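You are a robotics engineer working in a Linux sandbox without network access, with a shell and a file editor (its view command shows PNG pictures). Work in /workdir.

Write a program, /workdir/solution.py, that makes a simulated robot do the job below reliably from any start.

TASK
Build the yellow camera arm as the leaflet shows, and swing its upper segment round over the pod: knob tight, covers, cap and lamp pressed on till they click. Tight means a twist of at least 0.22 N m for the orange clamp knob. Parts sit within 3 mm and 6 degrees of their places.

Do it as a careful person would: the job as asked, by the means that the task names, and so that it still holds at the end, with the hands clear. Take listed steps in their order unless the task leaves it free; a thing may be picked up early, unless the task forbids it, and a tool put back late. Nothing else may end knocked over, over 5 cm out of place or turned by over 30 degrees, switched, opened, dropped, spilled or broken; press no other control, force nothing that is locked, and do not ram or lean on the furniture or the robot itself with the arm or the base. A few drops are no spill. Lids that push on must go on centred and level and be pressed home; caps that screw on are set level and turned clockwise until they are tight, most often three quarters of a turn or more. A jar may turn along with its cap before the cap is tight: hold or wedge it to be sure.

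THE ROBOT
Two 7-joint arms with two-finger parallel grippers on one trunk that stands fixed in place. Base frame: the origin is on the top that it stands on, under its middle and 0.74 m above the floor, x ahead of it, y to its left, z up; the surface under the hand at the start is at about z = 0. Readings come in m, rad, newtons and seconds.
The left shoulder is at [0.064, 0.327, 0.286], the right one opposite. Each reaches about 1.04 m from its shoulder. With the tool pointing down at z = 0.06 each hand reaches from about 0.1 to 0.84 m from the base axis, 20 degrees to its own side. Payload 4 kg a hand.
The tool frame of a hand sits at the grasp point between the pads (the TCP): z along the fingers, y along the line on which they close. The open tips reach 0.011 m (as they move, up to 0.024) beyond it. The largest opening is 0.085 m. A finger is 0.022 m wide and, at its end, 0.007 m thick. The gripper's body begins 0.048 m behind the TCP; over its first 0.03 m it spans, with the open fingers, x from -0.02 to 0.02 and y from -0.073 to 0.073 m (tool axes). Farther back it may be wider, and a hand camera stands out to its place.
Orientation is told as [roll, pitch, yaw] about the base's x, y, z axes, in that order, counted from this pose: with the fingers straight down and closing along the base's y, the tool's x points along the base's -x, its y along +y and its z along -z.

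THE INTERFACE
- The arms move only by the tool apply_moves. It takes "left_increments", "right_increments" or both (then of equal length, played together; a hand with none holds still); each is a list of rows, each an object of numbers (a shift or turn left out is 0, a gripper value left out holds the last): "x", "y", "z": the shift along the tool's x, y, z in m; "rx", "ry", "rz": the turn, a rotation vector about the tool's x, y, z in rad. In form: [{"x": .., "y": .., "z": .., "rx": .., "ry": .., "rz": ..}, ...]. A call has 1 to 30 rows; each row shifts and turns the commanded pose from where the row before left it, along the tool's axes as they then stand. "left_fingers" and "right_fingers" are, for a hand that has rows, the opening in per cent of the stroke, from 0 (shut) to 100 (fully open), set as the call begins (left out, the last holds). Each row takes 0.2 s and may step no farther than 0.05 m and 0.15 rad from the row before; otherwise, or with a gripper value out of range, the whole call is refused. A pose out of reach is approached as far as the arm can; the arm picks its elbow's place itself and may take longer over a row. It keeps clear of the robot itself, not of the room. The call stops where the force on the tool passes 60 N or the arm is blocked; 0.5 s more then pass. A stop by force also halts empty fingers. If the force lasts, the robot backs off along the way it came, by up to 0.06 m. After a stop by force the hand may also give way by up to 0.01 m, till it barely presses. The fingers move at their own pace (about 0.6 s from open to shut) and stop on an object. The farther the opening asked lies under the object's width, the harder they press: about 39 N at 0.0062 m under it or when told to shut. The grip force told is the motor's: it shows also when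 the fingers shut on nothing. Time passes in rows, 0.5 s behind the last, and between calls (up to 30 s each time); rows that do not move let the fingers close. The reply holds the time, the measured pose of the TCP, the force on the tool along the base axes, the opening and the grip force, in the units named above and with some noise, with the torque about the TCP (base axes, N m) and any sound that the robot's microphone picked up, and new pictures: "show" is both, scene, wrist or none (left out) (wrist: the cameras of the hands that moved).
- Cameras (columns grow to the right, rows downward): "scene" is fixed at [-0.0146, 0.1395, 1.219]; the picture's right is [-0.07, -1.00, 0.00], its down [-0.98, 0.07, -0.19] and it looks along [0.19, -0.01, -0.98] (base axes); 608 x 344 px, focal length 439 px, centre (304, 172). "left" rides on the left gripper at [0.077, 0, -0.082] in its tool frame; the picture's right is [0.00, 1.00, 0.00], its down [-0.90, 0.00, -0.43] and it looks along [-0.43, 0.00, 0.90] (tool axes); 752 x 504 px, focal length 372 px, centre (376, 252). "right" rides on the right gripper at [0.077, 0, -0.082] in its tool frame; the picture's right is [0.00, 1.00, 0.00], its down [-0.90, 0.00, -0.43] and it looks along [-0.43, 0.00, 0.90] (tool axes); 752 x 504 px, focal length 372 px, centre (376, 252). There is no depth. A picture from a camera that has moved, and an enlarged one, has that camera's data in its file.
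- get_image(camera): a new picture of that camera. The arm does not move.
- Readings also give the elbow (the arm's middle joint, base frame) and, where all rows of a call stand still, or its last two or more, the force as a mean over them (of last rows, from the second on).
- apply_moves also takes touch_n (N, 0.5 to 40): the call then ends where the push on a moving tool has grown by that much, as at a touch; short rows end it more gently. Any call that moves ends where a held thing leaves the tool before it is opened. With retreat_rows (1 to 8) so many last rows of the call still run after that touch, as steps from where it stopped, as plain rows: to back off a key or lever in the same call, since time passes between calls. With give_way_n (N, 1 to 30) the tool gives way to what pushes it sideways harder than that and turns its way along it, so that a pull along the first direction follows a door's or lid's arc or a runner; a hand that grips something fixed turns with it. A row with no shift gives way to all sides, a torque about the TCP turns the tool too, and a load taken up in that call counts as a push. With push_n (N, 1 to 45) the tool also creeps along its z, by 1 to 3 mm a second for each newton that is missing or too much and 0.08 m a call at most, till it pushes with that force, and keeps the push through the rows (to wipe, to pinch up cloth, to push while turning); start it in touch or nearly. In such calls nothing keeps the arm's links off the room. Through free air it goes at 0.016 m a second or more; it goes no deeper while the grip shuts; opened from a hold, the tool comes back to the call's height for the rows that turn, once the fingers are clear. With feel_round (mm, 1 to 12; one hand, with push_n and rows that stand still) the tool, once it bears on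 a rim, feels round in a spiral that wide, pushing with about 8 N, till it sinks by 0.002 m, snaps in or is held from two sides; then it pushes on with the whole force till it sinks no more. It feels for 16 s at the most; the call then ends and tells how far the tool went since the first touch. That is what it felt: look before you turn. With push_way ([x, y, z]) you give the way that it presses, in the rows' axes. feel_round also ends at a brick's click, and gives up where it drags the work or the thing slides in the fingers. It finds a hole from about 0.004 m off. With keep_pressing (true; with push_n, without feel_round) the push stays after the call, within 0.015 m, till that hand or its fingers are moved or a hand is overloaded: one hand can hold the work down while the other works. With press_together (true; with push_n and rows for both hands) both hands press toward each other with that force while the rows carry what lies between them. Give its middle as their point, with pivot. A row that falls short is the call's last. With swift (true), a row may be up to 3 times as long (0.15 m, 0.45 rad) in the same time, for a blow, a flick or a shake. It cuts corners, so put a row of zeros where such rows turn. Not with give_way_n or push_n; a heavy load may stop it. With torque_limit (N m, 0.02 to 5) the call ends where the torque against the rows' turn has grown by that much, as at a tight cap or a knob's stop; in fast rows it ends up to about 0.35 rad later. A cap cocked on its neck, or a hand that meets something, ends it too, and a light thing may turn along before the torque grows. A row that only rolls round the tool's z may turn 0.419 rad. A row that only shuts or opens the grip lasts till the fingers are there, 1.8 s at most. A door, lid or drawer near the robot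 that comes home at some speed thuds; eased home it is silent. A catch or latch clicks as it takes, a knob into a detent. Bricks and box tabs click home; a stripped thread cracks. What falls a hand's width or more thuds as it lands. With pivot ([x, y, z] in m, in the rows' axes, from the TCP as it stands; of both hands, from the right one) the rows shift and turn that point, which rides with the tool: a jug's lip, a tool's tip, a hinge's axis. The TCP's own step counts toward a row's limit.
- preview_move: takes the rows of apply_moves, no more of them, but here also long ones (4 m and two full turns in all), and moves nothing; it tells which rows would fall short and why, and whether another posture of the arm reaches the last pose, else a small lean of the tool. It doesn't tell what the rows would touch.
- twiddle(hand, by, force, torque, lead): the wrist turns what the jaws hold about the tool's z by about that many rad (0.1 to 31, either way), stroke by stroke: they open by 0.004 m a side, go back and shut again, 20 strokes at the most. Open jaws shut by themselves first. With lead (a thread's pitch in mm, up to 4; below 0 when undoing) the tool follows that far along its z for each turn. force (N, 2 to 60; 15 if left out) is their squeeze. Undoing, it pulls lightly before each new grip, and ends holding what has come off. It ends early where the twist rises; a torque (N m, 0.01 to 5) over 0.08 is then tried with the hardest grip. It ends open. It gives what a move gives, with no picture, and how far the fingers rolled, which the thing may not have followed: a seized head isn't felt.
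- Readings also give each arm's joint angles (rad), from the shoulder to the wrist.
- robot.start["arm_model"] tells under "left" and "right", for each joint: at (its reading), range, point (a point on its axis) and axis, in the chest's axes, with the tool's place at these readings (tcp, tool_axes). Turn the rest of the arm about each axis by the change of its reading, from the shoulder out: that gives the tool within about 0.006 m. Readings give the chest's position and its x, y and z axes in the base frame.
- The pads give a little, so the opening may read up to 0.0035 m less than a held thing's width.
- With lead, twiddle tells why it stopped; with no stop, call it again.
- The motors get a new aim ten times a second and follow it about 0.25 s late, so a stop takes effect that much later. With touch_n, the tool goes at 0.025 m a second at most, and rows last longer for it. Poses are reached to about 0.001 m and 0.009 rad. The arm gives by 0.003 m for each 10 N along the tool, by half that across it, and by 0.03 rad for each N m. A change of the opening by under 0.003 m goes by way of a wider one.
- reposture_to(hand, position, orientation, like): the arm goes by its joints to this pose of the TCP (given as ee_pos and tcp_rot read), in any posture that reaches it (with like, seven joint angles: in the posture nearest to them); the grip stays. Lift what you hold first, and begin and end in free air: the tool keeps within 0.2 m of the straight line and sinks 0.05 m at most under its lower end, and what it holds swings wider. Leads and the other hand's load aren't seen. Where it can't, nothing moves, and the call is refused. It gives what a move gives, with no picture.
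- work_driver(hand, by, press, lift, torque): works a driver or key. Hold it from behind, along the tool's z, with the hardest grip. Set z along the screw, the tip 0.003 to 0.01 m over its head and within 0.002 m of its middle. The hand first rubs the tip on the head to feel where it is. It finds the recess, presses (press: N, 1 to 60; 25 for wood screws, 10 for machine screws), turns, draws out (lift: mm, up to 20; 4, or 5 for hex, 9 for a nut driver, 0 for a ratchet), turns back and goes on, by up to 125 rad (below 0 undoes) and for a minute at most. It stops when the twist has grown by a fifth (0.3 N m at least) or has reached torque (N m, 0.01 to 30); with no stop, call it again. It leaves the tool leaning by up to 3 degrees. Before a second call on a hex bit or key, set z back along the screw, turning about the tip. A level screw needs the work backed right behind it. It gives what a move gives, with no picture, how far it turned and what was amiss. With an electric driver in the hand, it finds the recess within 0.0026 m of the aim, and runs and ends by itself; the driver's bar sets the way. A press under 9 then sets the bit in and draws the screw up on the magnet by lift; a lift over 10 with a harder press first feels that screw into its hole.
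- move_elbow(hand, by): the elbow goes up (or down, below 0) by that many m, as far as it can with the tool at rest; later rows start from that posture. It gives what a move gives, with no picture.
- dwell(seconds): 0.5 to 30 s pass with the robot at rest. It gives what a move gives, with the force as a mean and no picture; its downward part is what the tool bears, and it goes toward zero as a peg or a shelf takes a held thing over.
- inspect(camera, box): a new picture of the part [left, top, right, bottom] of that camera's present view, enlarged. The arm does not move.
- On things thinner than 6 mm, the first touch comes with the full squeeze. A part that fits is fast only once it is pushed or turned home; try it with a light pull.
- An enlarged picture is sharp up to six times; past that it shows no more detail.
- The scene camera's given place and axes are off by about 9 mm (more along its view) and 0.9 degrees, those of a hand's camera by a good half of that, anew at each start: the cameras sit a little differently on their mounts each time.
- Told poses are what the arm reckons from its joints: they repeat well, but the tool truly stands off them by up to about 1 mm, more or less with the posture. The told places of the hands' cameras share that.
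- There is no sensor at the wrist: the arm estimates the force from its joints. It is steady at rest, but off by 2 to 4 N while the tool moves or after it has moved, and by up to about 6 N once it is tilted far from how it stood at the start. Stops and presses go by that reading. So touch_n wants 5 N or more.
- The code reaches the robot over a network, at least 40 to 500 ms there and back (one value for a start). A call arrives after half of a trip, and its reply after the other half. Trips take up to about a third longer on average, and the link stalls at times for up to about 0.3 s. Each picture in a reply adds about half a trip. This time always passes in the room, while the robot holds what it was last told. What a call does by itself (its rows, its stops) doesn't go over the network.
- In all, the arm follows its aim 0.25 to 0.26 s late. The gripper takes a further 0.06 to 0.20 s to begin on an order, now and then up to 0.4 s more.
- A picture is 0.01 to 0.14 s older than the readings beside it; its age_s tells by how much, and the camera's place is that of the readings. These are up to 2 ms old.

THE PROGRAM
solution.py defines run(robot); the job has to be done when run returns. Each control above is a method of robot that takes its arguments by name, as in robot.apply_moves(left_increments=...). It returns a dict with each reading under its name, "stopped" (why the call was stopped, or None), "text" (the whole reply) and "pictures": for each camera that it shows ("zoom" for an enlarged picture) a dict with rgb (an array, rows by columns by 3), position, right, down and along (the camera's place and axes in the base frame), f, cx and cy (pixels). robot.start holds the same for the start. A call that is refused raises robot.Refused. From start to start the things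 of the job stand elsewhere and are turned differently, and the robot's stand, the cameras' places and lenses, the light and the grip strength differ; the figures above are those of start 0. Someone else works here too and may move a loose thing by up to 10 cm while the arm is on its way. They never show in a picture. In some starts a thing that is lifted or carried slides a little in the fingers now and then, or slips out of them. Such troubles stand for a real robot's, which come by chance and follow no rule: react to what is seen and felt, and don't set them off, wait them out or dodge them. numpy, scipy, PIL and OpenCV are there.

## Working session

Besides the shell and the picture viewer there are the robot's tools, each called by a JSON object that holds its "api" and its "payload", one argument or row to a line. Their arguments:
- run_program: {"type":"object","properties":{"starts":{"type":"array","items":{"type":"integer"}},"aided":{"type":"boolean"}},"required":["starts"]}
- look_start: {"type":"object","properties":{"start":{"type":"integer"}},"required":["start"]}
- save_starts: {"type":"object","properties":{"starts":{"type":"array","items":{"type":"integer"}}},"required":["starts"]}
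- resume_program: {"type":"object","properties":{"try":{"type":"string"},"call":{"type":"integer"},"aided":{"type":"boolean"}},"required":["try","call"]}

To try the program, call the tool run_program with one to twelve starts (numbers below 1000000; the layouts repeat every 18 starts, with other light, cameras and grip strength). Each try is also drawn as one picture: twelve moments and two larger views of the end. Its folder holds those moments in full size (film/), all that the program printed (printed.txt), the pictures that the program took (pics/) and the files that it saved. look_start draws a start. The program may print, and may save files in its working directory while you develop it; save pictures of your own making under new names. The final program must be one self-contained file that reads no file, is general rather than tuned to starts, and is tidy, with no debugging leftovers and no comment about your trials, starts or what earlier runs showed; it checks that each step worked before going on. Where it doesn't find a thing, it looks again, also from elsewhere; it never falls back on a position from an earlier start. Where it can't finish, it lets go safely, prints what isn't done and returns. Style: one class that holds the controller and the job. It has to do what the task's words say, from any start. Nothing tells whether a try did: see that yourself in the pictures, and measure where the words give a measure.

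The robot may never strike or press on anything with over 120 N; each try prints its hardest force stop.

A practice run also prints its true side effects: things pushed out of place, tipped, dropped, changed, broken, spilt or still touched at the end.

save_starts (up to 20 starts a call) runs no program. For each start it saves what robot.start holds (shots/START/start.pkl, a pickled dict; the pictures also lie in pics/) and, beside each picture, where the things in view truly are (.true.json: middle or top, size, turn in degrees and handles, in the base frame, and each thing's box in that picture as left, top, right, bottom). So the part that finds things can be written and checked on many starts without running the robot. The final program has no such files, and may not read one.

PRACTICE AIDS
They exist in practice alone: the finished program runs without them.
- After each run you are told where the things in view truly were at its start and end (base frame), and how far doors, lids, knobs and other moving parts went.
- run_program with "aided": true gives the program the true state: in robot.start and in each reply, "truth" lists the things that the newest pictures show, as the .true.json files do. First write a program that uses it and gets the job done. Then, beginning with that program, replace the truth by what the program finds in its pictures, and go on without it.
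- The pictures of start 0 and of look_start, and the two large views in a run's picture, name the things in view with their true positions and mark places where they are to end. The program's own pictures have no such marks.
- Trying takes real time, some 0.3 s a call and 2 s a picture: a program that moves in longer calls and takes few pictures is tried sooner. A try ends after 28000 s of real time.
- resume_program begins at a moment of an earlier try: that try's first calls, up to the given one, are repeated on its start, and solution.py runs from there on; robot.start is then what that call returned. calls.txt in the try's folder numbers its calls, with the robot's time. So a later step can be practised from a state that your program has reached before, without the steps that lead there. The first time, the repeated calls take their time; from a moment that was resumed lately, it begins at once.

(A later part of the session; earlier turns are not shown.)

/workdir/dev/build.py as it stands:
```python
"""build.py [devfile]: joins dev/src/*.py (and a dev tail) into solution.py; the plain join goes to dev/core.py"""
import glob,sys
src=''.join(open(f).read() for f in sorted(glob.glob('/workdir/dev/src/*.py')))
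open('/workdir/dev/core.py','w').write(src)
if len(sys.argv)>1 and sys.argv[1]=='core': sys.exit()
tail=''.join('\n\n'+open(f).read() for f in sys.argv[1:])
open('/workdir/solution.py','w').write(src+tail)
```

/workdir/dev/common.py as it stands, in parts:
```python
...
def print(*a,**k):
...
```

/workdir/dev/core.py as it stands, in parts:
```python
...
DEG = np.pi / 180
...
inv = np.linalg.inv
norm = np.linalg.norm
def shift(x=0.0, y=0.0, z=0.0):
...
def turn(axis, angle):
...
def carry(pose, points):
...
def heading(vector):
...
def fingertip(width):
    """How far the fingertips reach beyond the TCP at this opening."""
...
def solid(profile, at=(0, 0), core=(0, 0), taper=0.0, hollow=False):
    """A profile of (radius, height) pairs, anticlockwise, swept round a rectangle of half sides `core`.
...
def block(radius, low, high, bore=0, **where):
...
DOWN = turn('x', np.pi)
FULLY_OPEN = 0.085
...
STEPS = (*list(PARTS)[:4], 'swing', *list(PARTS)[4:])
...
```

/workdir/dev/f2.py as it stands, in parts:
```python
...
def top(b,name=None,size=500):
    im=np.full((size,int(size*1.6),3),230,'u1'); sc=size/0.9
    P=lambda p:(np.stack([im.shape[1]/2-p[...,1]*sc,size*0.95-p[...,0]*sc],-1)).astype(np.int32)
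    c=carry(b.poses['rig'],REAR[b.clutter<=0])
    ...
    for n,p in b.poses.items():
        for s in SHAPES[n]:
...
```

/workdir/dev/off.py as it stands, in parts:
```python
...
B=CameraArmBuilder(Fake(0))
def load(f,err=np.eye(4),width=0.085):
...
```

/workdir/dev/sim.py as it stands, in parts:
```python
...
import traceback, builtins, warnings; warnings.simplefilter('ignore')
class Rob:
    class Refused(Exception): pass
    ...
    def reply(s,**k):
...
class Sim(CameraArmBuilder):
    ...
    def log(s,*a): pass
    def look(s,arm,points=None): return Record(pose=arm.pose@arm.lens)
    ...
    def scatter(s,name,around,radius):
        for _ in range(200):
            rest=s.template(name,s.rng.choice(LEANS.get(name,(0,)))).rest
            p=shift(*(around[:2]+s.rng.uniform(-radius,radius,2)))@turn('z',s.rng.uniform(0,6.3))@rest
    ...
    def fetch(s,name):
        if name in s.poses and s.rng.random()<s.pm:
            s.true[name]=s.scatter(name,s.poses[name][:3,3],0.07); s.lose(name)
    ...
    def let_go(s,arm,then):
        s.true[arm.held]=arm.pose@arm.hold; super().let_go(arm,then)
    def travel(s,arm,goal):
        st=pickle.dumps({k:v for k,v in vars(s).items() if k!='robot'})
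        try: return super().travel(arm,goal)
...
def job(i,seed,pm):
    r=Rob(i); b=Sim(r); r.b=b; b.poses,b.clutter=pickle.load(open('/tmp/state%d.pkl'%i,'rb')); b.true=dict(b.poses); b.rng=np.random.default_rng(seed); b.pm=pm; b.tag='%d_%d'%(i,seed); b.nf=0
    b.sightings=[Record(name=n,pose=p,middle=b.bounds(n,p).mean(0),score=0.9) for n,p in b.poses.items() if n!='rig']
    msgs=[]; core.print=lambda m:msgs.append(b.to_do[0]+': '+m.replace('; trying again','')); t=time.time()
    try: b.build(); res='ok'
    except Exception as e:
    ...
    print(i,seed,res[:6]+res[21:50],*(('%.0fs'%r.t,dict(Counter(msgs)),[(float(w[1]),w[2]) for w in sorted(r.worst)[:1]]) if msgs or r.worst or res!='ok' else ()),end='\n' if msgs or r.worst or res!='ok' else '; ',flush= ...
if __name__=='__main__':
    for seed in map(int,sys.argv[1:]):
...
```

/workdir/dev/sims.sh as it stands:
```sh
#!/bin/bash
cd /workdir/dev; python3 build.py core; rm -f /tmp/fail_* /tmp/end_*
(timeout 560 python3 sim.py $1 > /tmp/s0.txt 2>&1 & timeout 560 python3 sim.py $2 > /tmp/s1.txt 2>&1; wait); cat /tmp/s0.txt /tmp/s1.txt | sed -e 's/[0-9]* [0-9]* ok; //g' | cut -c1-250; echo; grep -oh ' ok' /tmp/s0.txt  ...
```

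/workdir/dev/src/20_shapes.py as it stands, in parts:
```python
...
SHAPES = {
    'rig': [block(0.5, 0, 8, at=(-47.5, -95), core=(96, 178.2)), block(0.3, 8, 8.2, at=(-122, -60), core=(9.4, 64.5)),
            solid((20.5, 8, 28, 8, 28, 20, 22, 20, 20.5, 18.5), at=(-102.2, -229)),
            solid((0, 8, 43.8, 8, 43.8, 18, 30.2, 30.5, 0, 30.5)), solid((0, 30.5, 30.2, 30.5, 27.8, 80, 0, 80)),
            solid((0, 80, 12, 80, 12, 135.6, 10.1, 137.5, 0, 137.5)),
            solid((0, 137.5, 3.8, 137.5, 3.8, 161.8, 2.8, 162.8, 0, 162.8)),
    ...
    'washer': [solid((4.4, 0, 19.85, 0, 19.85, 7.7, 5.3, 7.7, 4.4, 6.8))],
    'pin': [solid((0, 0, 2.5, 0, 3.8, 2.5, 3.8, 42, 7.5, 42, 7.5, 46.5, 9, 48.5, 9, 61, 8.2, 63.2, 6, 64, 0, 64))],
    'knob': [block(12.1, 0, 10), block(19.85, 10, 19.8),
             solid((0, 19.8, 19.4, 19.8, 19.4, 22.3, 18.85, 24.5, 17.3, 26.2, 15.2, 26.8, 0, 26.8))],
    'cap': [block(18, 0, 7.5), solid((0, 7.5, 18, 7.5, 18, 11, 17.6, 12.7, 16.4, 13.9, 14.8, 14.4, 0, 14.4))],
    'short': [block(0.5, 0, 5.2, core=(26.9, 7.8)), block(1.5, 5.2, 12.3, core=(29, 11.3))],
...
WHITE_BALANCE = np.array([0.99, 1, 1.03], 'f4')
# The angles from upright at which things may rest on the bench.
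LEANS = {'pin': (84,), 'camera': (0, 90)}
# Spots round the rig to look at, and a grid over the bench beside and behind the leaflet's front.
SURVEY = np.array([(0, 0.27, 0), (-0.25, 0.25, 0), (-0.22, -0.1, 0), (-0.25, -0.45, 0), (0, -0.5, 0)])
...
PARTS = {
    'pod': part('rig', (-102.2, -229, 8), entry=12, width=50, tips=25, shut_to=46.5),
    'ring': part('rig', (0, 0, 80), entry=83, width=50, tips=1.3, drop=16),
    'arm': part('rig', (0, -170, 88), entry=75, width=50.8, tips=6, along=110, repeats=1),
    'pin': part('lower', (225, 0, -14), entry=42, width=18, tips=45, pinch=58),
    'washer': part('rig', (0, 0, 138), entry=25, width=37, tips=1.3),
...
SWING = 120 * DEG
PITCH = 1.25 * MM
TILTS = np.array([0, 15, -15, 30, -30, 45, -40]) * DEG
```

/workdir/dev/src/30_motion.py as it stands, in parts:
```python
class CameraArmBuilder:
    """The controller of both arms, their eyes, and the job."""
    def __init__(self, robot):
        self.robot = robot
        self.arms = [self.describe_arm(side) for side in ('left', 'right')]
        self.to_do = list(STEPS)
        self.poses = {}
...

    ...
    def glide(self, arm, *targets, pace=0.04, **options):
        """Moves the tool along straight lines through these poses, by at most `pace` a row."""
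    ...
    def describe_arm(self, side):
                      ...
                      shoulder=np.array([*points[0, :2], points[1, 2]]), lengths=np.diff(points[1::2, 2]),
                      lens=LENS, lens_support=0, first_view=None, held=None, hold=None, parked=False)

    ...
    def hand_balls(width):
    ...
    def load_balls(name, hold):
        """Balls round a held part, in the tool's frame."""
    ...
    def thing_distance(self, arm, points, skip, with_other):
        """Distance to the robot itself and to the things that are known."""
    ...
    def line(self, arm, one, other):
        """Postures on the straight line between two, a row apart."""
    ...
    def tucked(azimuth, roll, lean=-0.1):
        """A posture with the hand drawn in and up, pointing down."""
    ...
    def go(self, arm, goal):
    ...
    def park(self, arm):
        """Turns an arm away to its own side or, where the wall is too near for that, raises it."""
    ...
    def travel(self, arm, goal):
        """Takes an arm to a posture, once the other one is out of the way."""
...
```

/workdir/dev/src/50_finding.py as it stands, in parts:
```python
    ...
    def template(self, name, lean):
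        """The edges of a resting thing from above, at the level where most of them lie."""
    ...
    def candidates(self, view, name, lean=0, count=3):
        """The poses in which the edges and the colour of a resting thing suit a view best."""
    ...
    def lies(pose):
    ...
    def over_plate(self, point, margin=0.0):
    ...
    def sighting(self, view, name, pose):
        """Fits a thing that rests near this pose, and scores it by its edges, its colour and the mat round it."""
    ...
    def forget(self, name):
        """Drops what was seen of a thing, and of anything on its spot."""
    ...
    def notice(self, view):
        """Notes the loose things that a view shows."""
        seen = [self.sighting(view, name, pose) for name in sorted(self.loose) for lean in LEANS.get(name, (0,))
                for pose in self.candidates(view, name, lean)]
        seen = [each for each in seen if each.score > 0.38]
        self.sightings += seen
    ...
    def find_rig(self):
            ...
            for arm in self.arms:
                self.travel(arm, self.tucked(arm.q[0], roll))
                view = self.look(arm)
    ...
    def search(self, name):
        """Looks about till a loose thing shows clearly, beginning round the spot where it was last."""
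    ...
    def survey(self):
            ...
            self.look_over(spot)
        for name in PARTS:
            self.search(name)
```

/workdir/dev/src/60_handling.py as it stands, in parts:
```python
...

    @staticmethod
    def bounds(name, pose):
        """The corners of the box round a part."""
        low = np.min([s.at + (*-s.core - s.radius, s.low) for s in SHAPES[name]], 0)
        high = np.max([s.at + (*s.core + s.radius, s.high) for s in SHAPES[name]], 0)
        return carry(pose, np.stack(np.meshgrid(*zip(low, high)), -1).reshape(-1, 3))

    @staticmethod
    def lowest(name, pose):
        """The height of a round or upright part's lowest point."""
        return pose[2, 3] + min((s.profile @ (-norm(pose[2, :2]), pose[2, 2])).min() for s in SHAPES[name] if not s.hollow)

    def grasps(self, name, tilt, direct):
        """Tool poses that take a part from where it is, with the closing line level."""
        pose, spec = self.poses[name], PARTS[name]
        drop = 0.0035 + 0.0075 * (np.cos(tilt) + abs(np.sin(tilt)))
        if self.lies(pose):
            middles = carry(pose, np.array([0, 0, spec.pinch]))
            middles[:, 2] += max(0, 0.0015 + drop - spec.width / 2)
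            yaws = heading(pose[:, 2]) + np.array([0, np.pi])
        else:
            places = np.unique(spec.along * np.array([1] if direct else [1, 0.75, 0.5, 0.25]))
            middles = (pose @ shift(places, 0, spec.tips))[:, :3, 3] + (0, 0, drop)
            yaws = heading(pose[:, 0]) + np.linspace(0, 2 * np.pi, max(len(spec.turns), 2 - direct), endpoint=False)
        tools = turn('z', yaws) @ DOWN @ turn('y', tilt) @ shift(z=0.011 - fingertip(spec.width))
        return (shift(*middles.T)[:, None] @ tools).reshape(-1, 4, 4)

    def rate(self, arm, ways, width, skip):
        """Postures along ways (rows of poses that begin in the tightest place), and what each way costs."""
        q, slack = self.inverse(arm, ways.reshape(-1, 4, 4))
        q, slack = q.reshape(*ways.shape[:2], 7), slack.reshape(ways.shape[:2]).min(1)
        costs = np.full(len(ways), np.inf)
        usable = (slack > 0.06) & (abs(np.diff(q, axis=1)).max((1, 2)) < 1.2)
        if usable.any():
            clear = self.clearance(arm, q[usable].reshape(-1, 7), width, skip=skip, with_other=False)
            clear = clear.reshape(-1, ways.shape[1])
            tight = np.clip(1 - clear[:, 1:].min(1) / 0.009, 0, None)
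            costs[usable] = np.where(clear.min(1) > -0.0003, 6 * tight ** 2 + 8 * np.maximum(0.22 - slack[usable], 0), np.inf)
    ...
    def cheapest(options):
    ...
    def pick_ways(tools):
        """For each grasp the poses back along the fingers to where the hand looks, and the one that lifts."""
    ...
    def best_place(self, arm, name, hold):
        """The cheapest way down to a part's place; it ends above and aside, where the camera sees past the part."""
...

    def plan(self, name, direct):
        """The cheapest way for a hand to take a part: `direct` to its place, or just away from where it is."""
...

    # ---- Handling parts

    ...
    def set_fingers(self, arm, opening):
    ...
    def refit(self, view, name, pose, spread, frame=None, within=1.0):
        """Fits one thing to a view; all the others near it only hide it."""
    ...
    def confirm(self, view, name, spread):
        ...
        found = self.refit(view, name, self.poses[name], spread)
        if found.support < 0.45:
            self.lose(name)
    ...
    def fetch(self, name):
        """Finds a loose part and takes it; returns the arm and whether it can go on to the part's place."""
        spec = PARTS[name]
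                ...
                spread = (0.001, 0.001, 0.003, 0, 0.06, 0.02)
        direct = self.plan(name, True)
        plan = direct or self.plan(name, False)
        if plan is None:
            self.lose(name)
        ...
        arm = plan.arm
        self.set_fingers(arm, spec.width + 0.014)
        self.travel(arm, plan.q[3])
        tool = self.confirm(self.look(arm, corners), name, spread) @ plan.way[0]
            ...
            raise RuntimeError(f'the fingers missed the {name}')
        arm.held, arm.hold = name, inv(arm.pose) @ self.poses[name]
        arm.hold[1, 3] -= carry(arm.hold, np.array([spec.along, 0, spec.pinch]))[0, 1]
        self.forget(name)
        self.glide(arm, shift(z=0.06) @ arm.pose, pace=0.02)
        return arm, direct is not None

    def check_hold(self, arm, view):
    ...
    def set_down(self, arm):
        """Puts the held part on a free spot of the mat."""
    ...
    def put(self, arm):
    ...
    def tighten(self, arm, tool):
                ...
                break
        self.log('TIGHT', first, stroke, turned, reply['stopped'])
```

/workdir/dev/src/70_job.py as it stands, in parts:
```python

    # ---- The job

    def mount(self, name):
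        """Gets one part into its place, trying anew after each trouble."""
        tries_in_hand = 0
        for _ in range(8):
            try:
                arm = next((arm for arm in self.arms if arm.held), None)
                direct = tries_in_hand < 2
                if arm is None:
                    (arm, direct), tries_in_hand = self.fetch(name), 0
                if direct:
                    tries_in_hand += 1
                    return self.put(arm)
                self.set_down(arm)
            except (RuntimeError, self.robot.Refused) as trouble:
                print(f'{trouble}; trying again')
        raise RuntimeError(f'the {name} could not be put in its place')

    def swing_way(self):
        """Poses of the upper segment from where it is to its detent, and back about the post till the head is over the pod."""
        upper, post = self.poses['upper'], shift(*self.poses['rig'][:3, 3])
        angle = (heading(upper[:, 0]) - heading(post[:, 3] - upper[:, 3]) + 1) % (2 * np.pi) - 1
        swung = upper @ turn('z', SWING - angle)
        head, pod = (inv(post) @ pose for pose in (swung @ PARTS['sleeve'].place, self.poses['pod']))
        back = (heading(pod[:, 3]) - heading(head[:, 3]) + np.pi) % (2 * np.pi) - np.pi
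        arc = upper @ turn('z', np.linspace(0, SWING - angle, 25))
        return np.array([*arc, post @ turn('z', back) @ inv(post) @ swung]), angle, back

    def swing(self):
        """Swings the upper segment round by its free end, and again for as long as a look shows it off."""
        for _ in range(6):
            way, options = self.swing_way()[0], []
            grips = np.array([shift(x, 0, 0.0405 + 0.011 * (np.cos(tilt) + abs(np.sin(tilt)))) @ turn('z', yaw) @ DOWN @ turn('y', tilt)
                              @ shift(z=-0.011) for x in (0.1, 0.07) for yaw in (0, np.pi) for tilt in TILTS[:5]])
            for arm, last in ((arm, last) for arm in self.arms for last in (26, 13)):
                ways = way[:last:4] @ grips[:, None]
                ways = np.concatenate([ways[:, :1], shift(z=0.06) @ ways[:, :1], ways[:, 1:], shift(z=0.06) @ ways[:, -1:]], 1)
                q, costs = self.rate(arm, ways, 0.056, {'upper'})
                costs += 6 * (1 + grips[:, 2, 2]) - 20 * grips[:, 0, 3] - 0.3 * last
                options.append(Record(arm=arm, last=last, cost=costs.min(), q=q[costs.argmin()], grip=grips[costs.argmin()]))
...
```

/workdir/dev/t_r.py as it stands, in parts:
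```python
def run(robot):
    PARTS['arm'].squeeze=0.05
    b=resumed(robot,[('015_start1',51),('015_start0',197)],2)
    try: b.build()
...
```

View /workdir/dev/t.png

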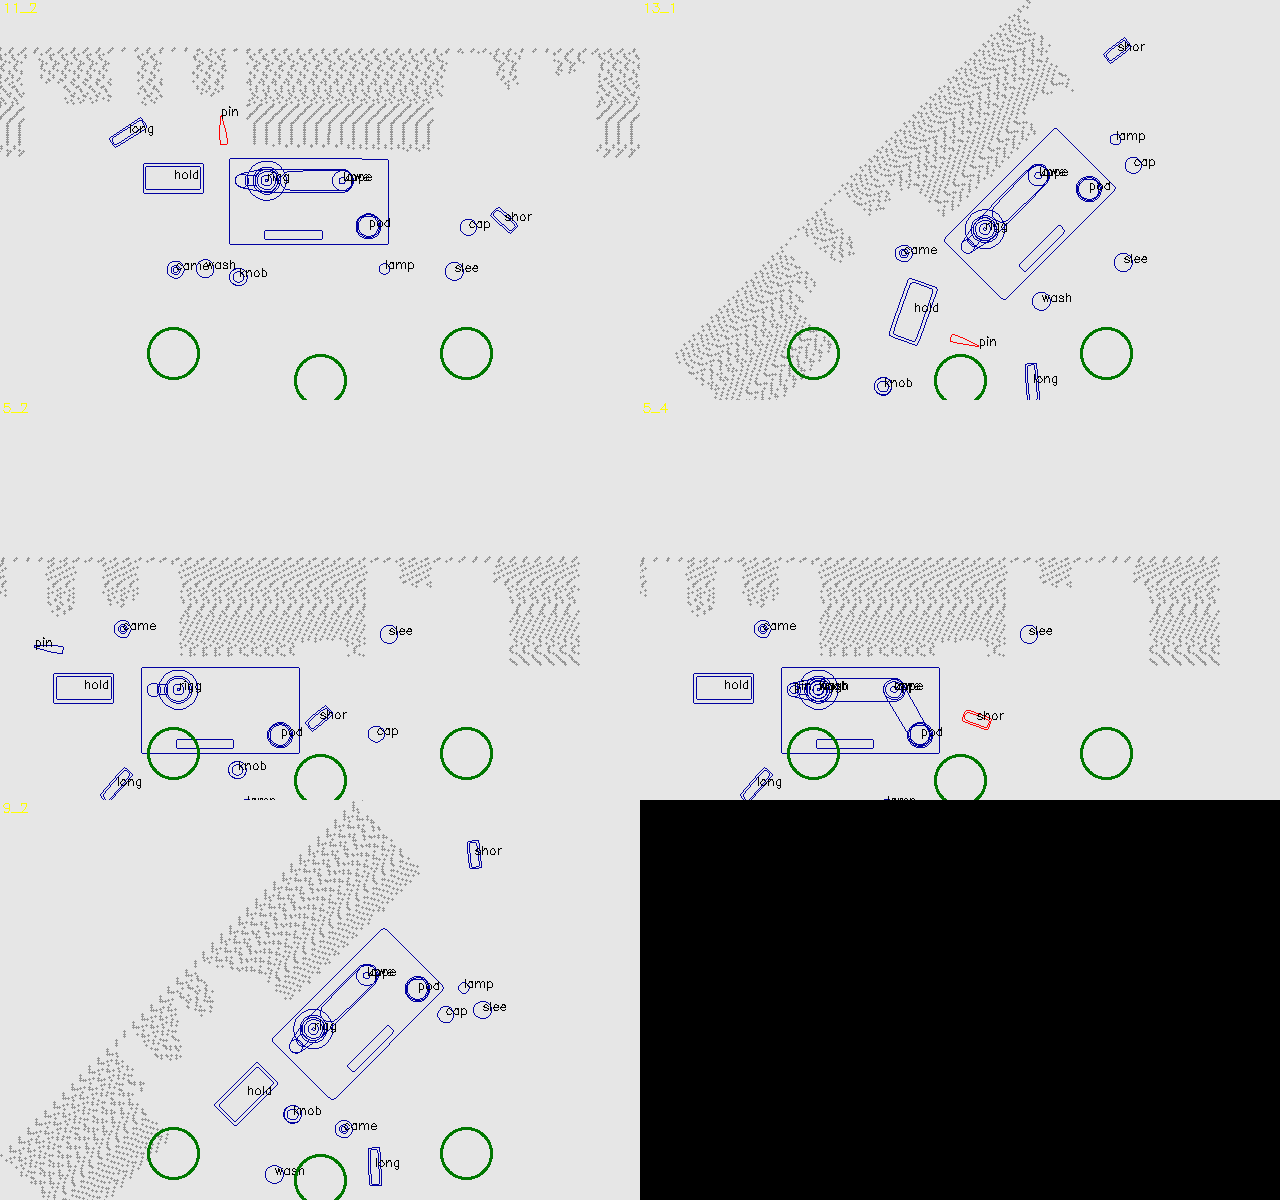

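```bash
cd /workdir/dev; grep -h -A12 "===== pod" ../runs/018_start2/log.txt ../runs/018_start4/log.txt| grep "fingers=54" | cut -c1-120; cp -r src /tmp/src_018; python3 - <<'E'
import re
def sub(f,a,b,n=1):
    p='/workdir/dev/src/'+f; s=open(p).read(); assert s.count(a)>=1,(f,a); open(p,'w').write(s.replace(a,b) if n==0 else s.replace(a,b,n))
sub('20_shapes.py',"9, 61, 8.2, 63.2, 6, 64, 0, 64","9, 61, 8.6, 62.5, 7.5, 63.6, 6, 64, 0, 64")
sub('20_shapes.py',"'cap': [block(18, 0, 7.5), solid((0, 7.5, 18, 7.5, 18, 11,","'cap': [solid((0, 0, 18, 0, 18, 11,")
sub('20_shapes.py',"""# The angles from upright at which things may rest on the bench.
LEANS = {'pin': (84,), 'camera': (0, 90)}
""","""# The angles from upright at which things rest on the bench, and those at which they may after a fall.
LEANS = {'pin': (84,), 'camera': (0, 90)}
TUMBLES = {'pod': (81, 180), 'knob': (52, 90, 180), 'cap': (90, 180), 'short': (180,), 'long': (180,),
           'sleeve': (74, 180), 'lamp': (90, 180)}
# A cover that is let go on its end at this angle tips over the right way up.
TIPPING = {'short': (70,), 'long': (70,)}
""")
sub('20_shapes.py',"width=50, tips=25, shut_to","width=50, tips=25, pinch=38, shut_to")
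sub('20_shapes.py',"TILTS = np.array([0, 15, -15, 30, -30, 45, -40]) * DEG","""TILTS = np.array([0, 15, -15, 30, -30, 45, -40, 58]) * DEG
# In a tight spot the hand may come turned and rolled against a part, which the pads then bring into line.
SKEWS = sorted(((yaw * DEG, roll * DEG) for yaw in (0, 20, -20, 40, -40) for roll in (0, 13, -13)), key=norm)""")
sub('50_finding.py',"self.travel(arm, self.tucked(arm.q[0], roll))","self.go(arm, self.tucked(arm.q[0], roll))")
sub('50_finding.py',"""        seen = [self.sighting(view, name, pose) for name in sorted(self.loose) for lean in LEANS.get(name, (0,))
                for pose in self.candidates(view, name, lean)]""","""        seen = [self.sighting(view, name, pose) for name in sorted(self.loose)
                for lean in LEANS.get(name, (0,)) + TUMBLES.get(name, ()) * (name in self.last_seen)
                for pose in self.candidates(view, name, lean)]""")
s=open('src/60_handling.py').read()
a=s.index('    @staticmethod\n    def lowest'); b=s.index('    def rate(')
s=s[:a]+'''    @staticmethod
    def lowest(name, pose):
        """The height of a part's lowest point."""
        up = pose[2, :3]
        return pose[2, 3] + min(up @ s.at - abs(up[:2]) @ s.core + (s.profile @ (-norm(up[:2]), up[2])).min()
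                                for s in SHAPES[name] if not s.hollow)

    def grasps(self, name, tilt, direct):
        """Tool poses that take a part from where it is, with the closing line level."""
        pose, spec = self.poses[name], PARTS[name]
        drop = 0.0035 + 0.0075 * (np.cos(tilt) + abs(np.sin(tilt)))
        places = [spec.along] if direct else spec.along + np.unique(np.linspace(-0.7, 0.7, 5) * SHAPES[name][0].core[0])
        if pose[2, 2] > 0.7:
            middles = (pose @ shift(places, 0, spec.tips))[:, :3, 3] + (0, 0, drop)
        else:
            middles = (pose @ shift(places, 0, spec.pinch))[:, :3, 3]
            middles[:, 2] = np.maximum(middles[:, 2], self.lowest(name, pose) + 0.0015 + drop)
        count = 2 if self.lies(pose) else max(len(spec.turns), 2 - direct)
        yaws = heading(pose[:, 2 * self.lies(pose)]) + np.linspace(0, 2 * np.pi, count, endpoint=False)
        tools = turn('z', yaws) @ DOWN @ turn('y', tilt) @ shift(z=0.011 - fingertip(spec.width))
        return (shift(*middles.T)[:, None] @ tools).reshape(-1, 4, 4)

    def skewed(self, tools, yaw, roll, opening, floor):
        """Tool poses turned about the upright and rolled sideways at the TCP, and kept above a floor."""
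        level = shift(*tools[:, :3, 3].T) @ turn('z', heading(tools[:, :, 1]))
        tools = level @ turn('z', yaw) @ turn('y', roll) @ inv(level) @ tools
        balls = self.hand_balls(opening)
        return shift(z=np.maximum(floor + 0.0005 - (carry(tools, balls[:, :3])[..., 2] - balls[:, 3]).min(1), 0)) @ tools

    @staticmethod
    def leans_in_reach(name, hold):
        """The leans at which a part can be set down from this hold, the most upright first."""
        leans = np.array(LEANS.get(name, (0,)) + TIPPING.get(name, ()) + TUMBLES.get(name, ())) * DEG
        leans, inclined = np.stack([leans, -leans], 1).ravel(), np.arctan2(hold[0, 2], -hold[2, 2])
        return leans[(inclined - leans < 62 * DEG) & (inclined - leans > np.where(name in TIPPING, -55, -44) * DEG)]

'''+s[b:]
a=s.index('    def plan('); b=s.index('    # ---- Handling parts')
s=s[:a]+'''    def plan(self, name, direct, skew=(0, 0)):
        """The cheapest way for a hand to take a part: `direct` to its place, or to set it down in a better way."""
        pose, options = self.poses[name], []
        opening = min(PARTS[name].width / np.cos(skew[0]) + 0.022 * abs(np.tan(skew[0])) + 0.014, FULLY_OPEN)
        for tilt in TILTS[:1 if direct and name == 'knob' else -1 if direct else None]:
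            tools = self.grasps(name, tilt, direct)
            holds = inv(tools) @ pose
            ways = self.pick_ways(self.skewed(tools, *skew, opening, self.lowest(name, pose)))
            leans = 0 if direct else np.array([min(abs(self.leans_in_reach(name, hold)), default=np.inf) for hold in holds])
            for arm in self.arms:
                q, costs = self.rate(arm, ways, opening, {name})
                costs += 2 * abs(tilt) + 10 * leans + 30 * abs(carry(inv(holds), np.zeros(3))[:, 0, 0] - PARTS[name].along)
                for i in np.argsort(costs)[:1 if len(ways) > 2 else 2]:
                    if costs[i] < min([np.inf] + [option.cost for option in options]):
                        cost = costs[i] + (self.best_place(arm, name, holds[i]).cost if direct else 0)
                        options.append(Record(arm=arm, way=ways[i], q=q[i], cost=cost, hold=holds[i], opening=opening, direct=direct))
        return self.cheapest(options)

    def free_spot(self, arm):
        """A way to set the held part down on the mat, if possible such that it can be taken to its place next."""
        name, count = arm.held, 3000
        leans = self.random.choice([*self.leans_in_reach(name, arm.hold)] or [0], count)
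        rests = {lean: shift(z=-self.lowest(name, turn('y', lean))) @ turn('y', lean) for lean in set(leans)}
        spots = self.poses['rig'] @ shift(*self.random.uniform((-0.38, -0.6), (0, 0.4), (count, 2)).T)
        poses = spots @ turn('z', self.random.uniform(-np.pi, np.pi, count)) @ np.array([rests[lean] for lean in leans])
        poses = poses @ turn('z', np.pi / 2 - heading(arm.hold[1]))
        balls = self.load_balls(name, np.eye(4))
        centres = carry(poses, balls[:, :3])
        room = (self.thing_distance(arm, centres, (), False) - balls[:, 3]).min(1)
        depths = carry(inv(self.poses['rig']), centres)[..., 0]
        poses = poses[(room > 0.035) & (depths.min(1) > -0.42) & ((depths + balls[:, 3]).max(1) < 0.02)][:600]
        opening = PARTS[name].width + 0.014
        ways = self.pick_ways(self.skewed(poses @ inv(arm.hold), 0, 0, opening, 0))
        q, costs = self.rate(arm, ways, opening, ())
        costs += 3 * (1 + ways[:, 0, 2, 2]) + 10 * np.arccos(np.clip(poses[:, 2, 2], -1, 1)) * (name not in LEANS)
        options = []
        for i in np.argsort(costs + self.random.uniform(0, 2, len(costs)))[:60]:
            self.poses[name] = poses[i]
            onward = self.plan(name, True) or self.plan(name, False)
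            options.append(Record(way=ways[i], q=q[i], cost=costs[i] + (onward.cost + 20 * (not onward.direct) if onward else 60)))
            if len(options) > 15 and min(option.cost for option in options) < 20:
                break
        del self.poses[name]
        return self.cheapest(options)

'''+s[b:]
open('src/60_handling.py','w').write(s)
sub('60_handling.py',"found.support < 0.45:","found.support < 0.33:")
sub('60_handling.py',"""        direct = self.plan(name, True)
        plan = direct or self.plan(name, False)
""","""        plan = self.plan(name, True) or next(filter(None, (self.plan(name, False, skew) for skew in SKEWS)), None)
""")
sub('60_handling.py',"""        self.set_fingers(arm, spec.width + 0.014)
        self.travel(arm, plan.q[3])""","""        self.set_fingers(arm, plan.opening)
        self.travel(arm, plan.q[3])""")
sub('60_handling.py',"""            self.set_fingers(arm, spec.width + 0.014)
            self.glide(arm, plan.way[3], pace=0.02)""","""            self.set_fingers(arm, plan.opening)
            self.glide(arm, plan.way[3], pace=0.02)""")
sub('60_handling.py',"""        arm.held, arm.hold = name, inv(arm.pose) @ self.poses[name]
        arm.hold[1, 3] -= carry(arm.hold, np.array([spec.along, 0, spec.pinch]))[0, 1]
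        self.forget(name)
        self.glide(arm, shift(z=0.06) @ arm.pose, pace=0.02)
        return arm, direct is not None
""","""        arm.held, arm.hold = name, inv(arm.pose) @ tool @ plan.hold
        arm.hold[1, 3] -= carry(arm.hold, np.array([spec.along, 0, spec.pinch]))[0, 1]
        arm.tries = 2 * plan.direct
        self.forget(name)
        self.glide(arm, shift(z=0.06) @ arm.pose, pace=0.02)
        return arm
""")
sub('60_handling.py','"""Finds a loose part and takes it; returns the arm and whether it can go on to the part\'s place."""','"""Finds a loose part and takes it; returns the arm, which notes how often it may try the part\'s place."""')
sub('60_handling.py',"""        self.log('TIGHT', first, stroke, turned, reply['stopped'])
""","")
sub('30_motion.py',"held=None, hold=None, parked=False","held=None, hold=None, tries=0, parked=False")
sub('30_motion.py',"""        self.robot = robot
""","""        self.robot = robot
        self.troubles = (RuntimeError, ValueError, robot.Refused)
""")
open('src/70_job.py','w').write('''
    # ---- The job

    def mount(self, name):
        """One try at getting a part into its place, or else into a better pose; returns whether it is in."""
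        arm = next((arm for arm in self.arms if arm.held), None) or self.fetch(name)
        if not arm.tries:
            self.set_down(arm)
            return False
        arm.tries -= 1
        self.put(arm)
        return True

    def swing_way(self):
        """Poses of the upper segment from where it is to its detent, and back about the post till the head is over the pod."""
        upper, post = self.poses['upper'], shift(*self.poses['rig'][:3, 3])
        angle = (heading(upper[:, 0]) - heading(post[:, 3] - upper[:, 3]) + 1) % (2 * np.pi) - 1
        swung = upper @ turn('z', SWING - angle)
        head, pod = (inv(post) @ pose for pose in (swung @ PARTS['sleeve'].place, self.poses['pod']))
        back = (heading(pod[:, 3]) - heading(head[:, 3]) + np.pi) % (2 * np.pi) - np.pi
        arc = upper @ turn('z', np.linspace(0, SWING - angle, 25))
        return np.array([*arc, post @ turn('z', back) @ inv(post) @ swung]), angle, back

    def swing_plan(self):
        """The cheapest hold on the free end of the upper segment, for its whole way or else for half of it."""
        way, options = self.swing_way()[0], []
        grips = np.array([shift(x, 0, 0.0405 + 0.011 * (np.cos(tilt) + abs(np.sin(tilt)))) @ turn('z', yaw) @ DOWN @ turn('y', tilt)
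                          @ shift(z=-0.011) for x in (0.1, 0.07) for yaw in (0, np.pi) for tilt in TILTS[:5]])
        for arm, last in ((arm, last) for arm in self.arms for last in (26, 13)):
            ways = way[:last:4] @ grips[:, None]
            ways = np.concatenate([ways[:, :1], shift(z=0.06) @ ways[:, :1], ways[:, 1:], shift(z=0.06) @ ways[:, -1:]], 1)
            q, costs = self.rate(arm, ways, 0.056, {'upper'})
            costs += 6 * (1 + grips[:, 2, 2]) - 20 * grips[:, 0, 3] - 0.3 * last
            options.append(Record(arm=arm, last=last, cost=costs.min(), q=q[costs.argmin()], grip=grips[costs.argmin()]))
        return self.cheapest(options)

    def swing(self):
        """Returns whether a look shows the upper segment over the pod, and swings it there if not."""
        plan, upper = self.swing_plan(), self.poses['upper']
        if plan is None:
            raise RuntimeError('no hand can get at the upper segment')
        arm = plan.arm
        self.set_fingers(arm, 0.056)
        self.travel(arm, plan.q[1])
        found = self.refit(self.look(arm, self.bounds('upper', upper)), 'upper', upper, (0.003, 0.003, 0, 0, 0, 0.03))
        self.poses['upper'] = found.pose
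        way, angle, back = self.swing_way()
        self.poses['lower'] = found.pose @ turn('z', -angle)
        if found.support < 0.4:
            raise RuntimeError('the upper segment is not where it was thought to be')
        if angle > SWING - 1.5 * DEG and abs(back) < 0.4 * DEG:
            return True
        self.glide(arm, way[0] @ plan.grip, pace=0.015)
        self.set_fingers(arm, 0.036)
        self.glide(arm, *way[1:plan.last][::1 if angle < SWING - 10 * DEG else 8] @ plan.grip)
        self.poses['upper'] = way[plan.last - 1]
        self.set_fingers(arm, 0.056)
        self.glide(arm, shift(z=0.06) @ arm.pose, pace=0.02)
        return False

    def persist(self, tries, step, *arguments):
        """Runs a step till it tells that it is done, anew after each trouble; returns whether it got done."""
        for _ in range(tries):
            try:
                if step(*arguments):
                    return True
            except self.troubles as trouble:
                print(f'Trouble: {trouble}.')
        return False

    def build(self):
        """Takes the leaflet's steps in their order, for as long as each works."""
        while self.to_do:
            name = self.to_do[0]
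            if not (self.persist(8, self.swing) if name == 'swing' else self.persist(14, self.mount, name)):
                return
            if self.to_do.pop(0) == 'arm':
                self.poses['lower'] = self.poses['upper'] = self.poses.pop('arm')

    def stand_back(self):
        """Sets down what a hand still holds, and takes both hands away from the work."""
        for arm in self.arms:
            if arm.held:
                self.set_down(arm)
        for arm in self.arms:
            if 'rig' in self.poses and not arm.parked:
                self.park(arm)
        return True

    def run(self):
        if self.persist(3, self.survey):
            self.build()
        self.persist(3, self.stand_back)
        print(f'Not done: {", ".join(self.to_do)}.' if self.to_do else 'The camera arm is built.')
''')
open('tail.py','w').write('''def run(robot):
    CameraArmBuilder(robot).run()
''')
sub('50_finding.py',"""        for name in PARTS:
            self.search(name)""","""        for name in PARTS:
            self.search(name)
        return True""")
E
python3 - <<'E'
p='/workdir/dev/sim.py'; s=open(p).read()
s=s.replace("msgs.append(b.to_do[0]+': '+m.replace('; trying again',''))","msgs.append(b.to_do[0]+': '+m[9:])")
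s=s.replace("try: b.build(); res='ok'","try: b.build(); res='FAILED'+' '*15+b.to_do[0] if b.to_do else 'ok'; b.stand_back()")
s=s.replace("if k!='robot'","if k not in('robot','troubles')")
s=s.replace("msgs=[];","b.troubles=(RuntimeError,r.Refused); msgs=[];")
s=s.replace("rest=s.template(name,s.rng.choice(LEANS.get(name,(0,)))).rest","rest=s.template(name,s.rng.choice(LEANS.get(name,(0,))+TUMBLES.get(name,())*TUM)).rest")
s=s.replace("class Rob:","TUM=int(os.environ.get('TUM',0))\nclass Rob:")
s=s.replace("s.true[arm.held]=arm.pose@arm.hold; super()","P=arm.pose@arm.hold\n        if arm.held in TIPPING and 0.1<P[2,2]<0.6: P=shift(*P[:2,3])@turn('z',heading(P[:,1])-np.pi/2)\n        if P[2,3]<0.07 and not s.over_plate(P[:3,3])[0]: P=shift(z=-s.lowest(arm.held,P))@P\n        s.true[arm.held]=P; super()")
s=s.replace("if name in s.poses and s.rng","if name in s.poses and name not in s.last_seen and s.rng")
open(p,'w').write(s)
E
time ./sims.sh "0 1 3" "2 4 5"
```

```text
  72.6  #27 apply r increment=1 fingers=54.71 p [408.3, -390.9, 47.4] w50.1 g8 F [0.5, -0.7, 2.2]   
  62.1  #26 apply r increment=1 fingers=54.71 p [372.3, -423.0, 47.5] w49.9 g8 F [-0.2, -1.6, 0.9]   
1 0 FAILEDthere is no spot to set the p 124s {'pin: there is no spot to set the pin down.': 14} []
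6 0 FAILEDthere is no spot to set the p 152s {'pin: there is no spot to set the pin down.': 14} []
2 1 FAILEDthere is no spot to set the p 126s {'pin: there is no spot to set the pin down.': 14} []
6 1 FAILEDthere is no spot to set the p 141s {'pin: there is no spot to set the pin down.': 14} []
11 1 FAILEDthere is no spot to set the c 501s {'camera: there is no spot to set the camera down.': 14} []
5 2 FAILEDthere is no spot to set the p 297s {'arm: there is no spot to set the arm down.': 5, 'pin: there is no spot to set the pin down.': 14} []
9 2 FAILEDthere is no spot to set the p 176s {'pin: there is no spot to set the pin down.': 14} []
11 2 FAILEDthere is no spot to set the p 133s {'pin: there is no spot to set the pin down.': 14} []
13 2 FAILEDthere is no spot to set the p 126s {'pin: there is no spot to set the pin down.': 14} []
9 4 FAILEDthere is no spot to set the p 136s {'pin: there is no spot to set the pin down.': 14} []

34
real	9m20.053s
user	18m15.998s
sys	0m3.538s
```

```bash
cd /workdir/dev; pgrep -af sim.py; grep -n "def leans_in_reach" -A6 src/60_handling.py; grep -n "def free_spot" -A26 src/60_handling.py; python3 build.py core; cat > /tmp/c.py <<'E'
import sys; sys.path.insert(0,'/workdir/dev')
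from off import *
for name,lean in (('pin',84),('cap',180),('cap',90),('short',180),('short',0)):
  B.poses={name:shift(0.4,0,0)@B.template(name,lean).rest}
  for tilt in (0,58,-40):
    t=B.grasps(name,tilt*DEG,False)
    for T in t[[0,len(t)//2+ (len(t)<20)*0]][:2]:
      H=inv(T)@B.poses[name]
      ls=B.leans_in_reach(name,H)
      out=[]
      for l in ls[:3]:
        P=turn('y',l)@turn('z',np.pi/2-heading(H[1])); TT=P@inv(H)
        out.append((round(l/DEG),'tilt',round(np.arccos(-TT[2,2])/DEG),'camup' if TT[2,0]>0 else 'camdown','y%.2f'%TT[2,1]))
      print(name,lean,tilt,'camup' if T[2,0]>1e-6 else 'camdown','incl %.0f'%(np.arctan2(H[0,2],-H[2,2])/DEG),out)
E
python3 /tmp/c.py
```

```text
41:    def leans_in_reach(name, hold):
42-        """The leans at which a part can be set down from this hold, the most upright first."""
43-        leans = np.array(LEANS.get(name, (0,)) + TIPPING.get(name, ()) + TUMBLES.get(name, ())) * DEG
44-        leans, inclined = np.stack([leans, -leans], 1).ravel(), np.arctan2(hold[0, 2], -hold[2, 2])
45-        return leans[(inclined - leans < 62 * DEG) & (inclined - leans > np.where(name in TIPPING, -55, -44) * DEG)]
46-
47-    def rate(self, arm, ways, width, skip):
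104:    def free_spot(self, arm):
105-        """A way to set the held part down on the mat, if possible such that it can be taken to its place next."""
106-        name, count = arm.held, 3000
107-        leans = self.random.choice([*self.leans_in_reach(name, arm.hold)] or [0], count)
108-        rests = {lean: shift(z=-self.lowest(name, turn('y', lean))) @ turn('y', lean) for lean in set(leans)}
109-        spots = self.poses['rig'] @ shift(*self.random.uniform((-0.38, -0.6), (0, 0.4), (count, 2)).T)
110-        poses = spots @ turn('z', self.random.uniform(-np.pi, np.pi, count)) @ np.array([rests[lean] for lean in leans])
111-        poses = poses @ turn('z', np.pi / 2 - heading(arm.hold[1]))
112-        balls = self.load_balls(name, np.eye(4))
113-        centres = carry(poses, balls[:, :3])
114-        room = (self.thing_distance(arm, centres, (), False) - balls[:, 3]).min(1)
115-        depths = carry(inv(self.poses['rig']), centres)[..., 0]
116-        poses = poses[(room > 0.035) & (depths.min(1) > -0.42) & ((depths + balls[:, 3]).max(1) < 0.02)][:600]
117-        opening = PARTS[name].width + 0.014
118-        ways = self.pick_ways(self.skewed(poses @ inv(arm.hold), 0, 0, opening, 0))
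119-        q, costs = self.rate(arm, ways, opening, ())
120-        costs += 3 * (1 + ways[:, 0, 2, 2]) + 10 * np.arccos(np.clip(poses[:, 2, 2], -1, 1)) * (name not in LEANS)
121-        options = []
122-        for i in np.argsort(costs + self.random.uniform(0, 2, len(costs)))[:60]:
123-            self.poses[name] = poses[i]
124-            onward = self.plan(name, True) or self.plan(name, False)
125-            options.append(Record(way=ways[i], q=q[i], cost=costs[i] + (onward.cost + 20 * (not onward.direct) if onward else 60)))
126-            if len(options) > 15 and min(option.cost for option in options) < 20:
127-                break
128-        del self.poses[name]
129-        return self.cheapest(options)
130-
pin 84 0 camdown incl 84 [(84, 'tilt', 168, 'camup', 'y-0.00')]
pin 84 0 camdown incl -84 [(-84, 'tilt', 168, 'camdown', 'y0.00')]
pin 84 58 camup incl 142 [(84, 'tilt', 134, 'camdown', 'y-0.00')]
pin 84 58 camup incl -26 [(-84, 'tilt', 110, 'camdown', 'y0.00')]
pin 84 -40 camdown incl 44 [(84, 'tilt', 128, 'camup', 'y-0.00')]
pin 84 -40 camdown incl -124 [(-84, 'tilt', 152, 'camup', 'y0.00')]
cap 180 0 camdown incl -180 [(-180, 'tilt', 0, 'camup', 'y0.00')]
cap 180 0 camdown incl 180 [(180, 'tilt', 0, 'camdown', 'y0.00')]
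cap 180 58 camup incl -122 [(-90, 'tilt', 148, 'camup', 'y0.00'), (-180, 'tilt', 58, 'camup', 'y0.00')]
cap 180 58 camup incl -122 [(-90, 'tilt', 148, 'camup', 'y-0.00'), (-180, 'tilt', 58, 'camup', 'y0.00')]
cap 180 -40 camdown incl 140 [(90, 'tilt', 130, 'camdown', 'y-0.00'), (180, 'tilt', 40, 'camdown', 'y0.00')]
cap 180 -40 camdown incl 140 [(90, 'tilt', 130, 'camdown', 'y0.00'), (180, 'tilt', 40, 'camdown', 'y0.00')]
cap 90 0 camdown incl 90 [(90, 'tilt', 180, 'camup', 'y-0.00')]
cap 90 0 camdown incl -90 [(-90, 'tilt', 180, 'camdown', 'y0.00')]
cap 90 58 camup incl 148 [(90, 'tilt', 122, 'camdown', 'y-0.00'), (180, 'tilt', 32, 'camdown', 'y-0.00')]
cap 90 58 camup incl -32 [(0, 'tilt', 32, 'camdown', 'y0.00'), (0, 'tilt', 32, 'camdown', 'y0.00'), (-90, 'tilt', 122, 'camdown', 'y0.00')]
cap 90 -40 camdown incl 50 [(0, 'tilt', 50, 'camup', 'y0.00'), (0, 'tilt', 50, 'camup', 'y0.00'), (90, 'tilt', 140, 'camup', 'y-0.00')]
cap 90 -40 camdown incl -130 [(-90, 'tilt', 140, 'camup', 'y0.00'), (-180, 'tilt', 50, 'camup', 'y-0.00')]
short 180 0 camdown incl -180 [(-180, 'tilt', 0, 'camup', 'y0.00')]
short 180 0 camdown incl 180 [(180, 'tilt', 0, 'camdown', 'y0.00')]
short 180 58 camup incl -122 [(-70, 'tilt', 168, 'camup', 'y0.00'), (-180, 'tilt', 58, 'camup', 'y0.00')]
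short 180 58 camup incl -122 [(-70, 'tilt', 168, 'camup', 'y-0.00'), (-180, 'tilt', 58, 'camup', 'y0.00')]
short 180 -40 camdown incl 140 [(180, 'tilt', 40, 'camdown', 'y0.00')]
short 180 -40 camdown incl 140 [(180, 'tilt', 40, 'camdown', 'y0.00')]
short 0 0 camdown incl 0 [(0, 'tilt', 0, 'camdown', 'y0.00'), (0, 'tilt', 0, 'camdown', 'y0.00')]
short 0 0 camdown incl 0 [(0, 'tilt', 0, 'camup', 'y0.00'), (0, 'tilt', 0, 'camup', 'y0.00')]
short 0 58 camup incl 58 [(0, 'tilt', 58, 'camup', 'y0.00'), (0, 'tilt', 58, 'camup', 'y0.00'), (70, 'tilt', 128, 'camup', 'y-0.00')]
short 0 58 camup incl 58 [(0, 'tilt', 58, 'camup', 'y0.00'), (0, 'tilt', 58, 'camup', 'y0.00'), (70, 'tilt', 128, 'camup', 'y-0.00')]
short 0 -40 camdown incl -40 [(0, 'tilt', 40, 'camdown', 'y0.00'), (0, 'tilt', 40, 'camdown', 'y0.00'), (-70, 'tilt', 110, 'camdown', 'y0.00')]
short 0 -40 camdown incl -40 [(0, 'tilt', 40, 'camdown', 'y0.00'), (0, 'tilt', 40, 'camdown', 'y0.00'), (-70, 'tilt', 110, 'camdown', 'y0.00')]
```

```bash
cd /workdir/dev; cat > ed.py <<'E'
def sub(f,a,b):
    import glob
    p=glob.glob('/workdir/dev/src/'+f+'*')[0] if f[0].isdigit() else '/workdir/dev/'+f
    s=open(p).read(); assert s.count(a)==1,(f,s.count(a),a); open(p,'w').write(s.replace(a,b))
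def between(f,a,b,new):
    import glob
    p=glob.glob('/workdir/dev/src/'+f+'*')[0]; s=open(p).read(); i=s.index(a); j=s.index(b,i) if b else len(s); open(p,'w').write(s[:i]+new+s[j:])
E
python3 - <<'E'
from ed import *
sub('60',"""        leans, inclined = np.stack([leans, -leans], 1).ravel(), np.arctan2(hold[0, 2], -hold[2, 2])
        return leans[(inclined - leans < 62 * DEG) & (inclined - leans > np.where(name in TIPPING, -55, -44) * DEG)]
""","""        leans = np.concatenate([leans, -leans])
        tilts = np.arctan2(hold[0, 2], -hold[2, 2]) + leans
        return leans[(tilts < 62 * DEG) & (tilts > (-55 if name in TIPPING else -44) * DEG)]
""")
sub('60','"""The leans at which a part can be set down from this hold, the most upright first."""','"""The leans at which a part can be set down from this hold, before hand or camera meet the bench."""')
sub('60',"leans = 0 if direct else np.array(","leans = 0 if direct or name not in TUMBLES else np.array(")
sub('60',"* (name not in LEANS)","* (name in TUMBLES)")
E
sed -i 's/timeout 560/timeout ${TO:-270}/g' sims.sh; time ./sims.sh "0 1" "2 4"
```

```text
5 2 ok 1254s {'arm: there is no spot to set the arm down.': 5} []

48
real	2m18.064s
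user	3m57.447s
sys	0m2.123s
```

```bash
cd /workdir/dev; python3 - <<'E'
from ed import *
sub('60',"""        poses = poses[(room > 0.035) & (depths.min(1) > -0.42) & ((depths + balls[:, 3]).max(1) < 0.02)][:600]
""","""        room = np.minimum(room, 0.04) * (depths.min(1) > -0.42) * ((depths + balls[:, 3]).max(1) < 0.02)
        poses = poses[np.argsort(-room, kind='stable')[:min(600, np.sum(room > 0.015))]]
""")
E
time TUM=1 TO=500 ./sims.sh "2" "6"
```

```text
3 2 FAILEDsleeve 792s {} [(-0.82, 'knob')]
9 2 FAILEDpin 218s {'pin: no hand can get at the pin.': 14} []
13 2 FAILEDsleeve 863s {} []
1 6 FAILEDsleeve 824s {} []
2 6 FAILEDpin 187s {'pin: no hand can get at the pin.': 14} []
5 6 FAILEDsleeve 1402s {} []

10
real	8m20.049s
user	16m29.076s
sys	0m4.514s
```

```bash
cd /workdir/dev; python3 - <<'E'
from ed import *
sub('60',"(tilts > (-55 if name in TIPPING else -44) * DEG)]","(tilts > -53 * DEG)]")
sub('60',"""        ways = self.pick_ways(self.skewed(poses @ inv(arm.hold), 0, 0, opening, 0))
        q, costs = self.rate(arm, ways, opening, ())
""","""        ways = self.pick_ways(self.skewed(poses @ inv(arm.hold), 0, 0, opening, 0))
        q, costs = self.rate(arm, ways, opening, ())
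        costs += 200 * ((ways[:, 0] @ arm.hold)[:, 2, 3] - poses[:, 2, 3])
""")
sub('f2.py',"size*0.95-p","size*0.75-p")
E
python3 build.py core; mkdir -p /tmp/keep; cp /tmp/end_* /tmp/keep/; rm /tmp/end_3_2* /tmp/end_13_2* /tmp/end_1_6* /tmp/end_5_6*; python3 f2.py
```

```text
(no output)
```

View /workdir/dev/t.png

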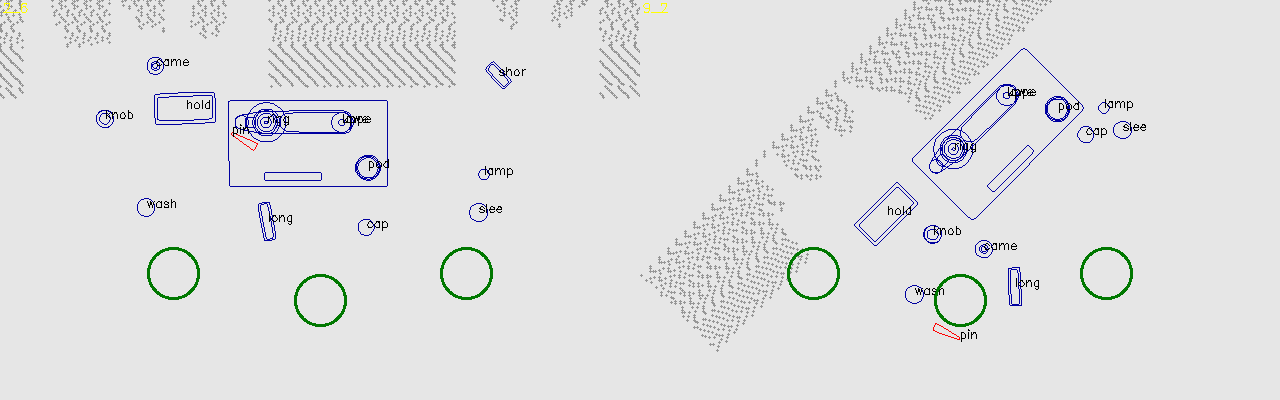

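```bash
cd /workdir/dev; cat > r1.py <<'E'
"""share of drop spots near a part's place from which no hand can take it"""
from sim import *
def state(i,name):
    r=Rob(i); b=Sim(r); r.b=b; P,b.clutter=pickle.load(open('/tmp/state%d.pkl'%i,'rb')); b.poses=dict(P); b.true=dict(P); b.rng=np.random.default_rng(1)
    for n in STEPS[:STEPS.index(name)]:
        if n=='swing': b.poses['upper']=b.poses['upper']@turn('z',SWING); continue
        b.poses[n]=b.poses[PARTS[n].base]@PARTS[n].place
        if n=='arm': b.poses['lower']=b.poses['upper']=b.poses.pop('arm')
    return b,(b.poses[PARTS[name].base]@PARTS[name].place)[:3,3]
def drop(b,name,around,radius,leans):
    b.poses.pop(name,None)
    while True:
        p=shift(*(around[:2]+b.rng.uniform(-radius,radius,2)))@turn('z',b.rng.uniform(0,6.3))@b.template(name,b.rng.choice(leans)).rest
        up=b.over_plate(b.load_balls(name,p)[:,:3])
        if up.any(): p=shift(z=0.008)@p
        balls=b.load_balls(name,p); rig=b.poses['rig']
        keep=SHAPES['rig']; SHAPES['rig']=keep[2:]
        d=(b.thing_distance(b.arms[0],balls[:,:3],(),False)-balls[:,3]).min(); SHAPES['rig']=keep
        if d>0.001 and (carry(inv(rig),balls[:,:3])[:,0]+balls[:,3]).max()<0.065: return p
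if __name__=='__main__':
  for name in sys.argv[1:]:
    n=bad=0; t=time.time(); kinds=[]
    for i in (2,9,5):
        b,c=state(i,name)
        for k in range(12):
            b.poses[name]=drop(b,name,c,0.11,LEANS.get(name,(0,)))
            p=next(filter(None,(b.plan(name,False,s) for s in (SKEWS if len(PARTS[name].turns)<3 or name in LEANS else SKEWS[:3]))),None); n+=1; bad+=p is None
    print(name,bad,'of',n,'%.0fs'%(time.time()-t),flush=True)
E
(timeout 500 python3 r1.py pin washer short long sleeve & timeout 500 python3 r1.py ring knob cap camera lamp; wait) 2>&1 | tail -20
```

```text
ring 0 of 36 4s
pin 5 of 36 5s
knob 11 of 36 5s
washer 11 of 36 5s
cap 12 of 36 6s
short 7 of 36 11s
camera 10 of 36 11s
lamp 7 of 36 5s
long 10 of 36 15s
sleeve 6 of 36 5s
```

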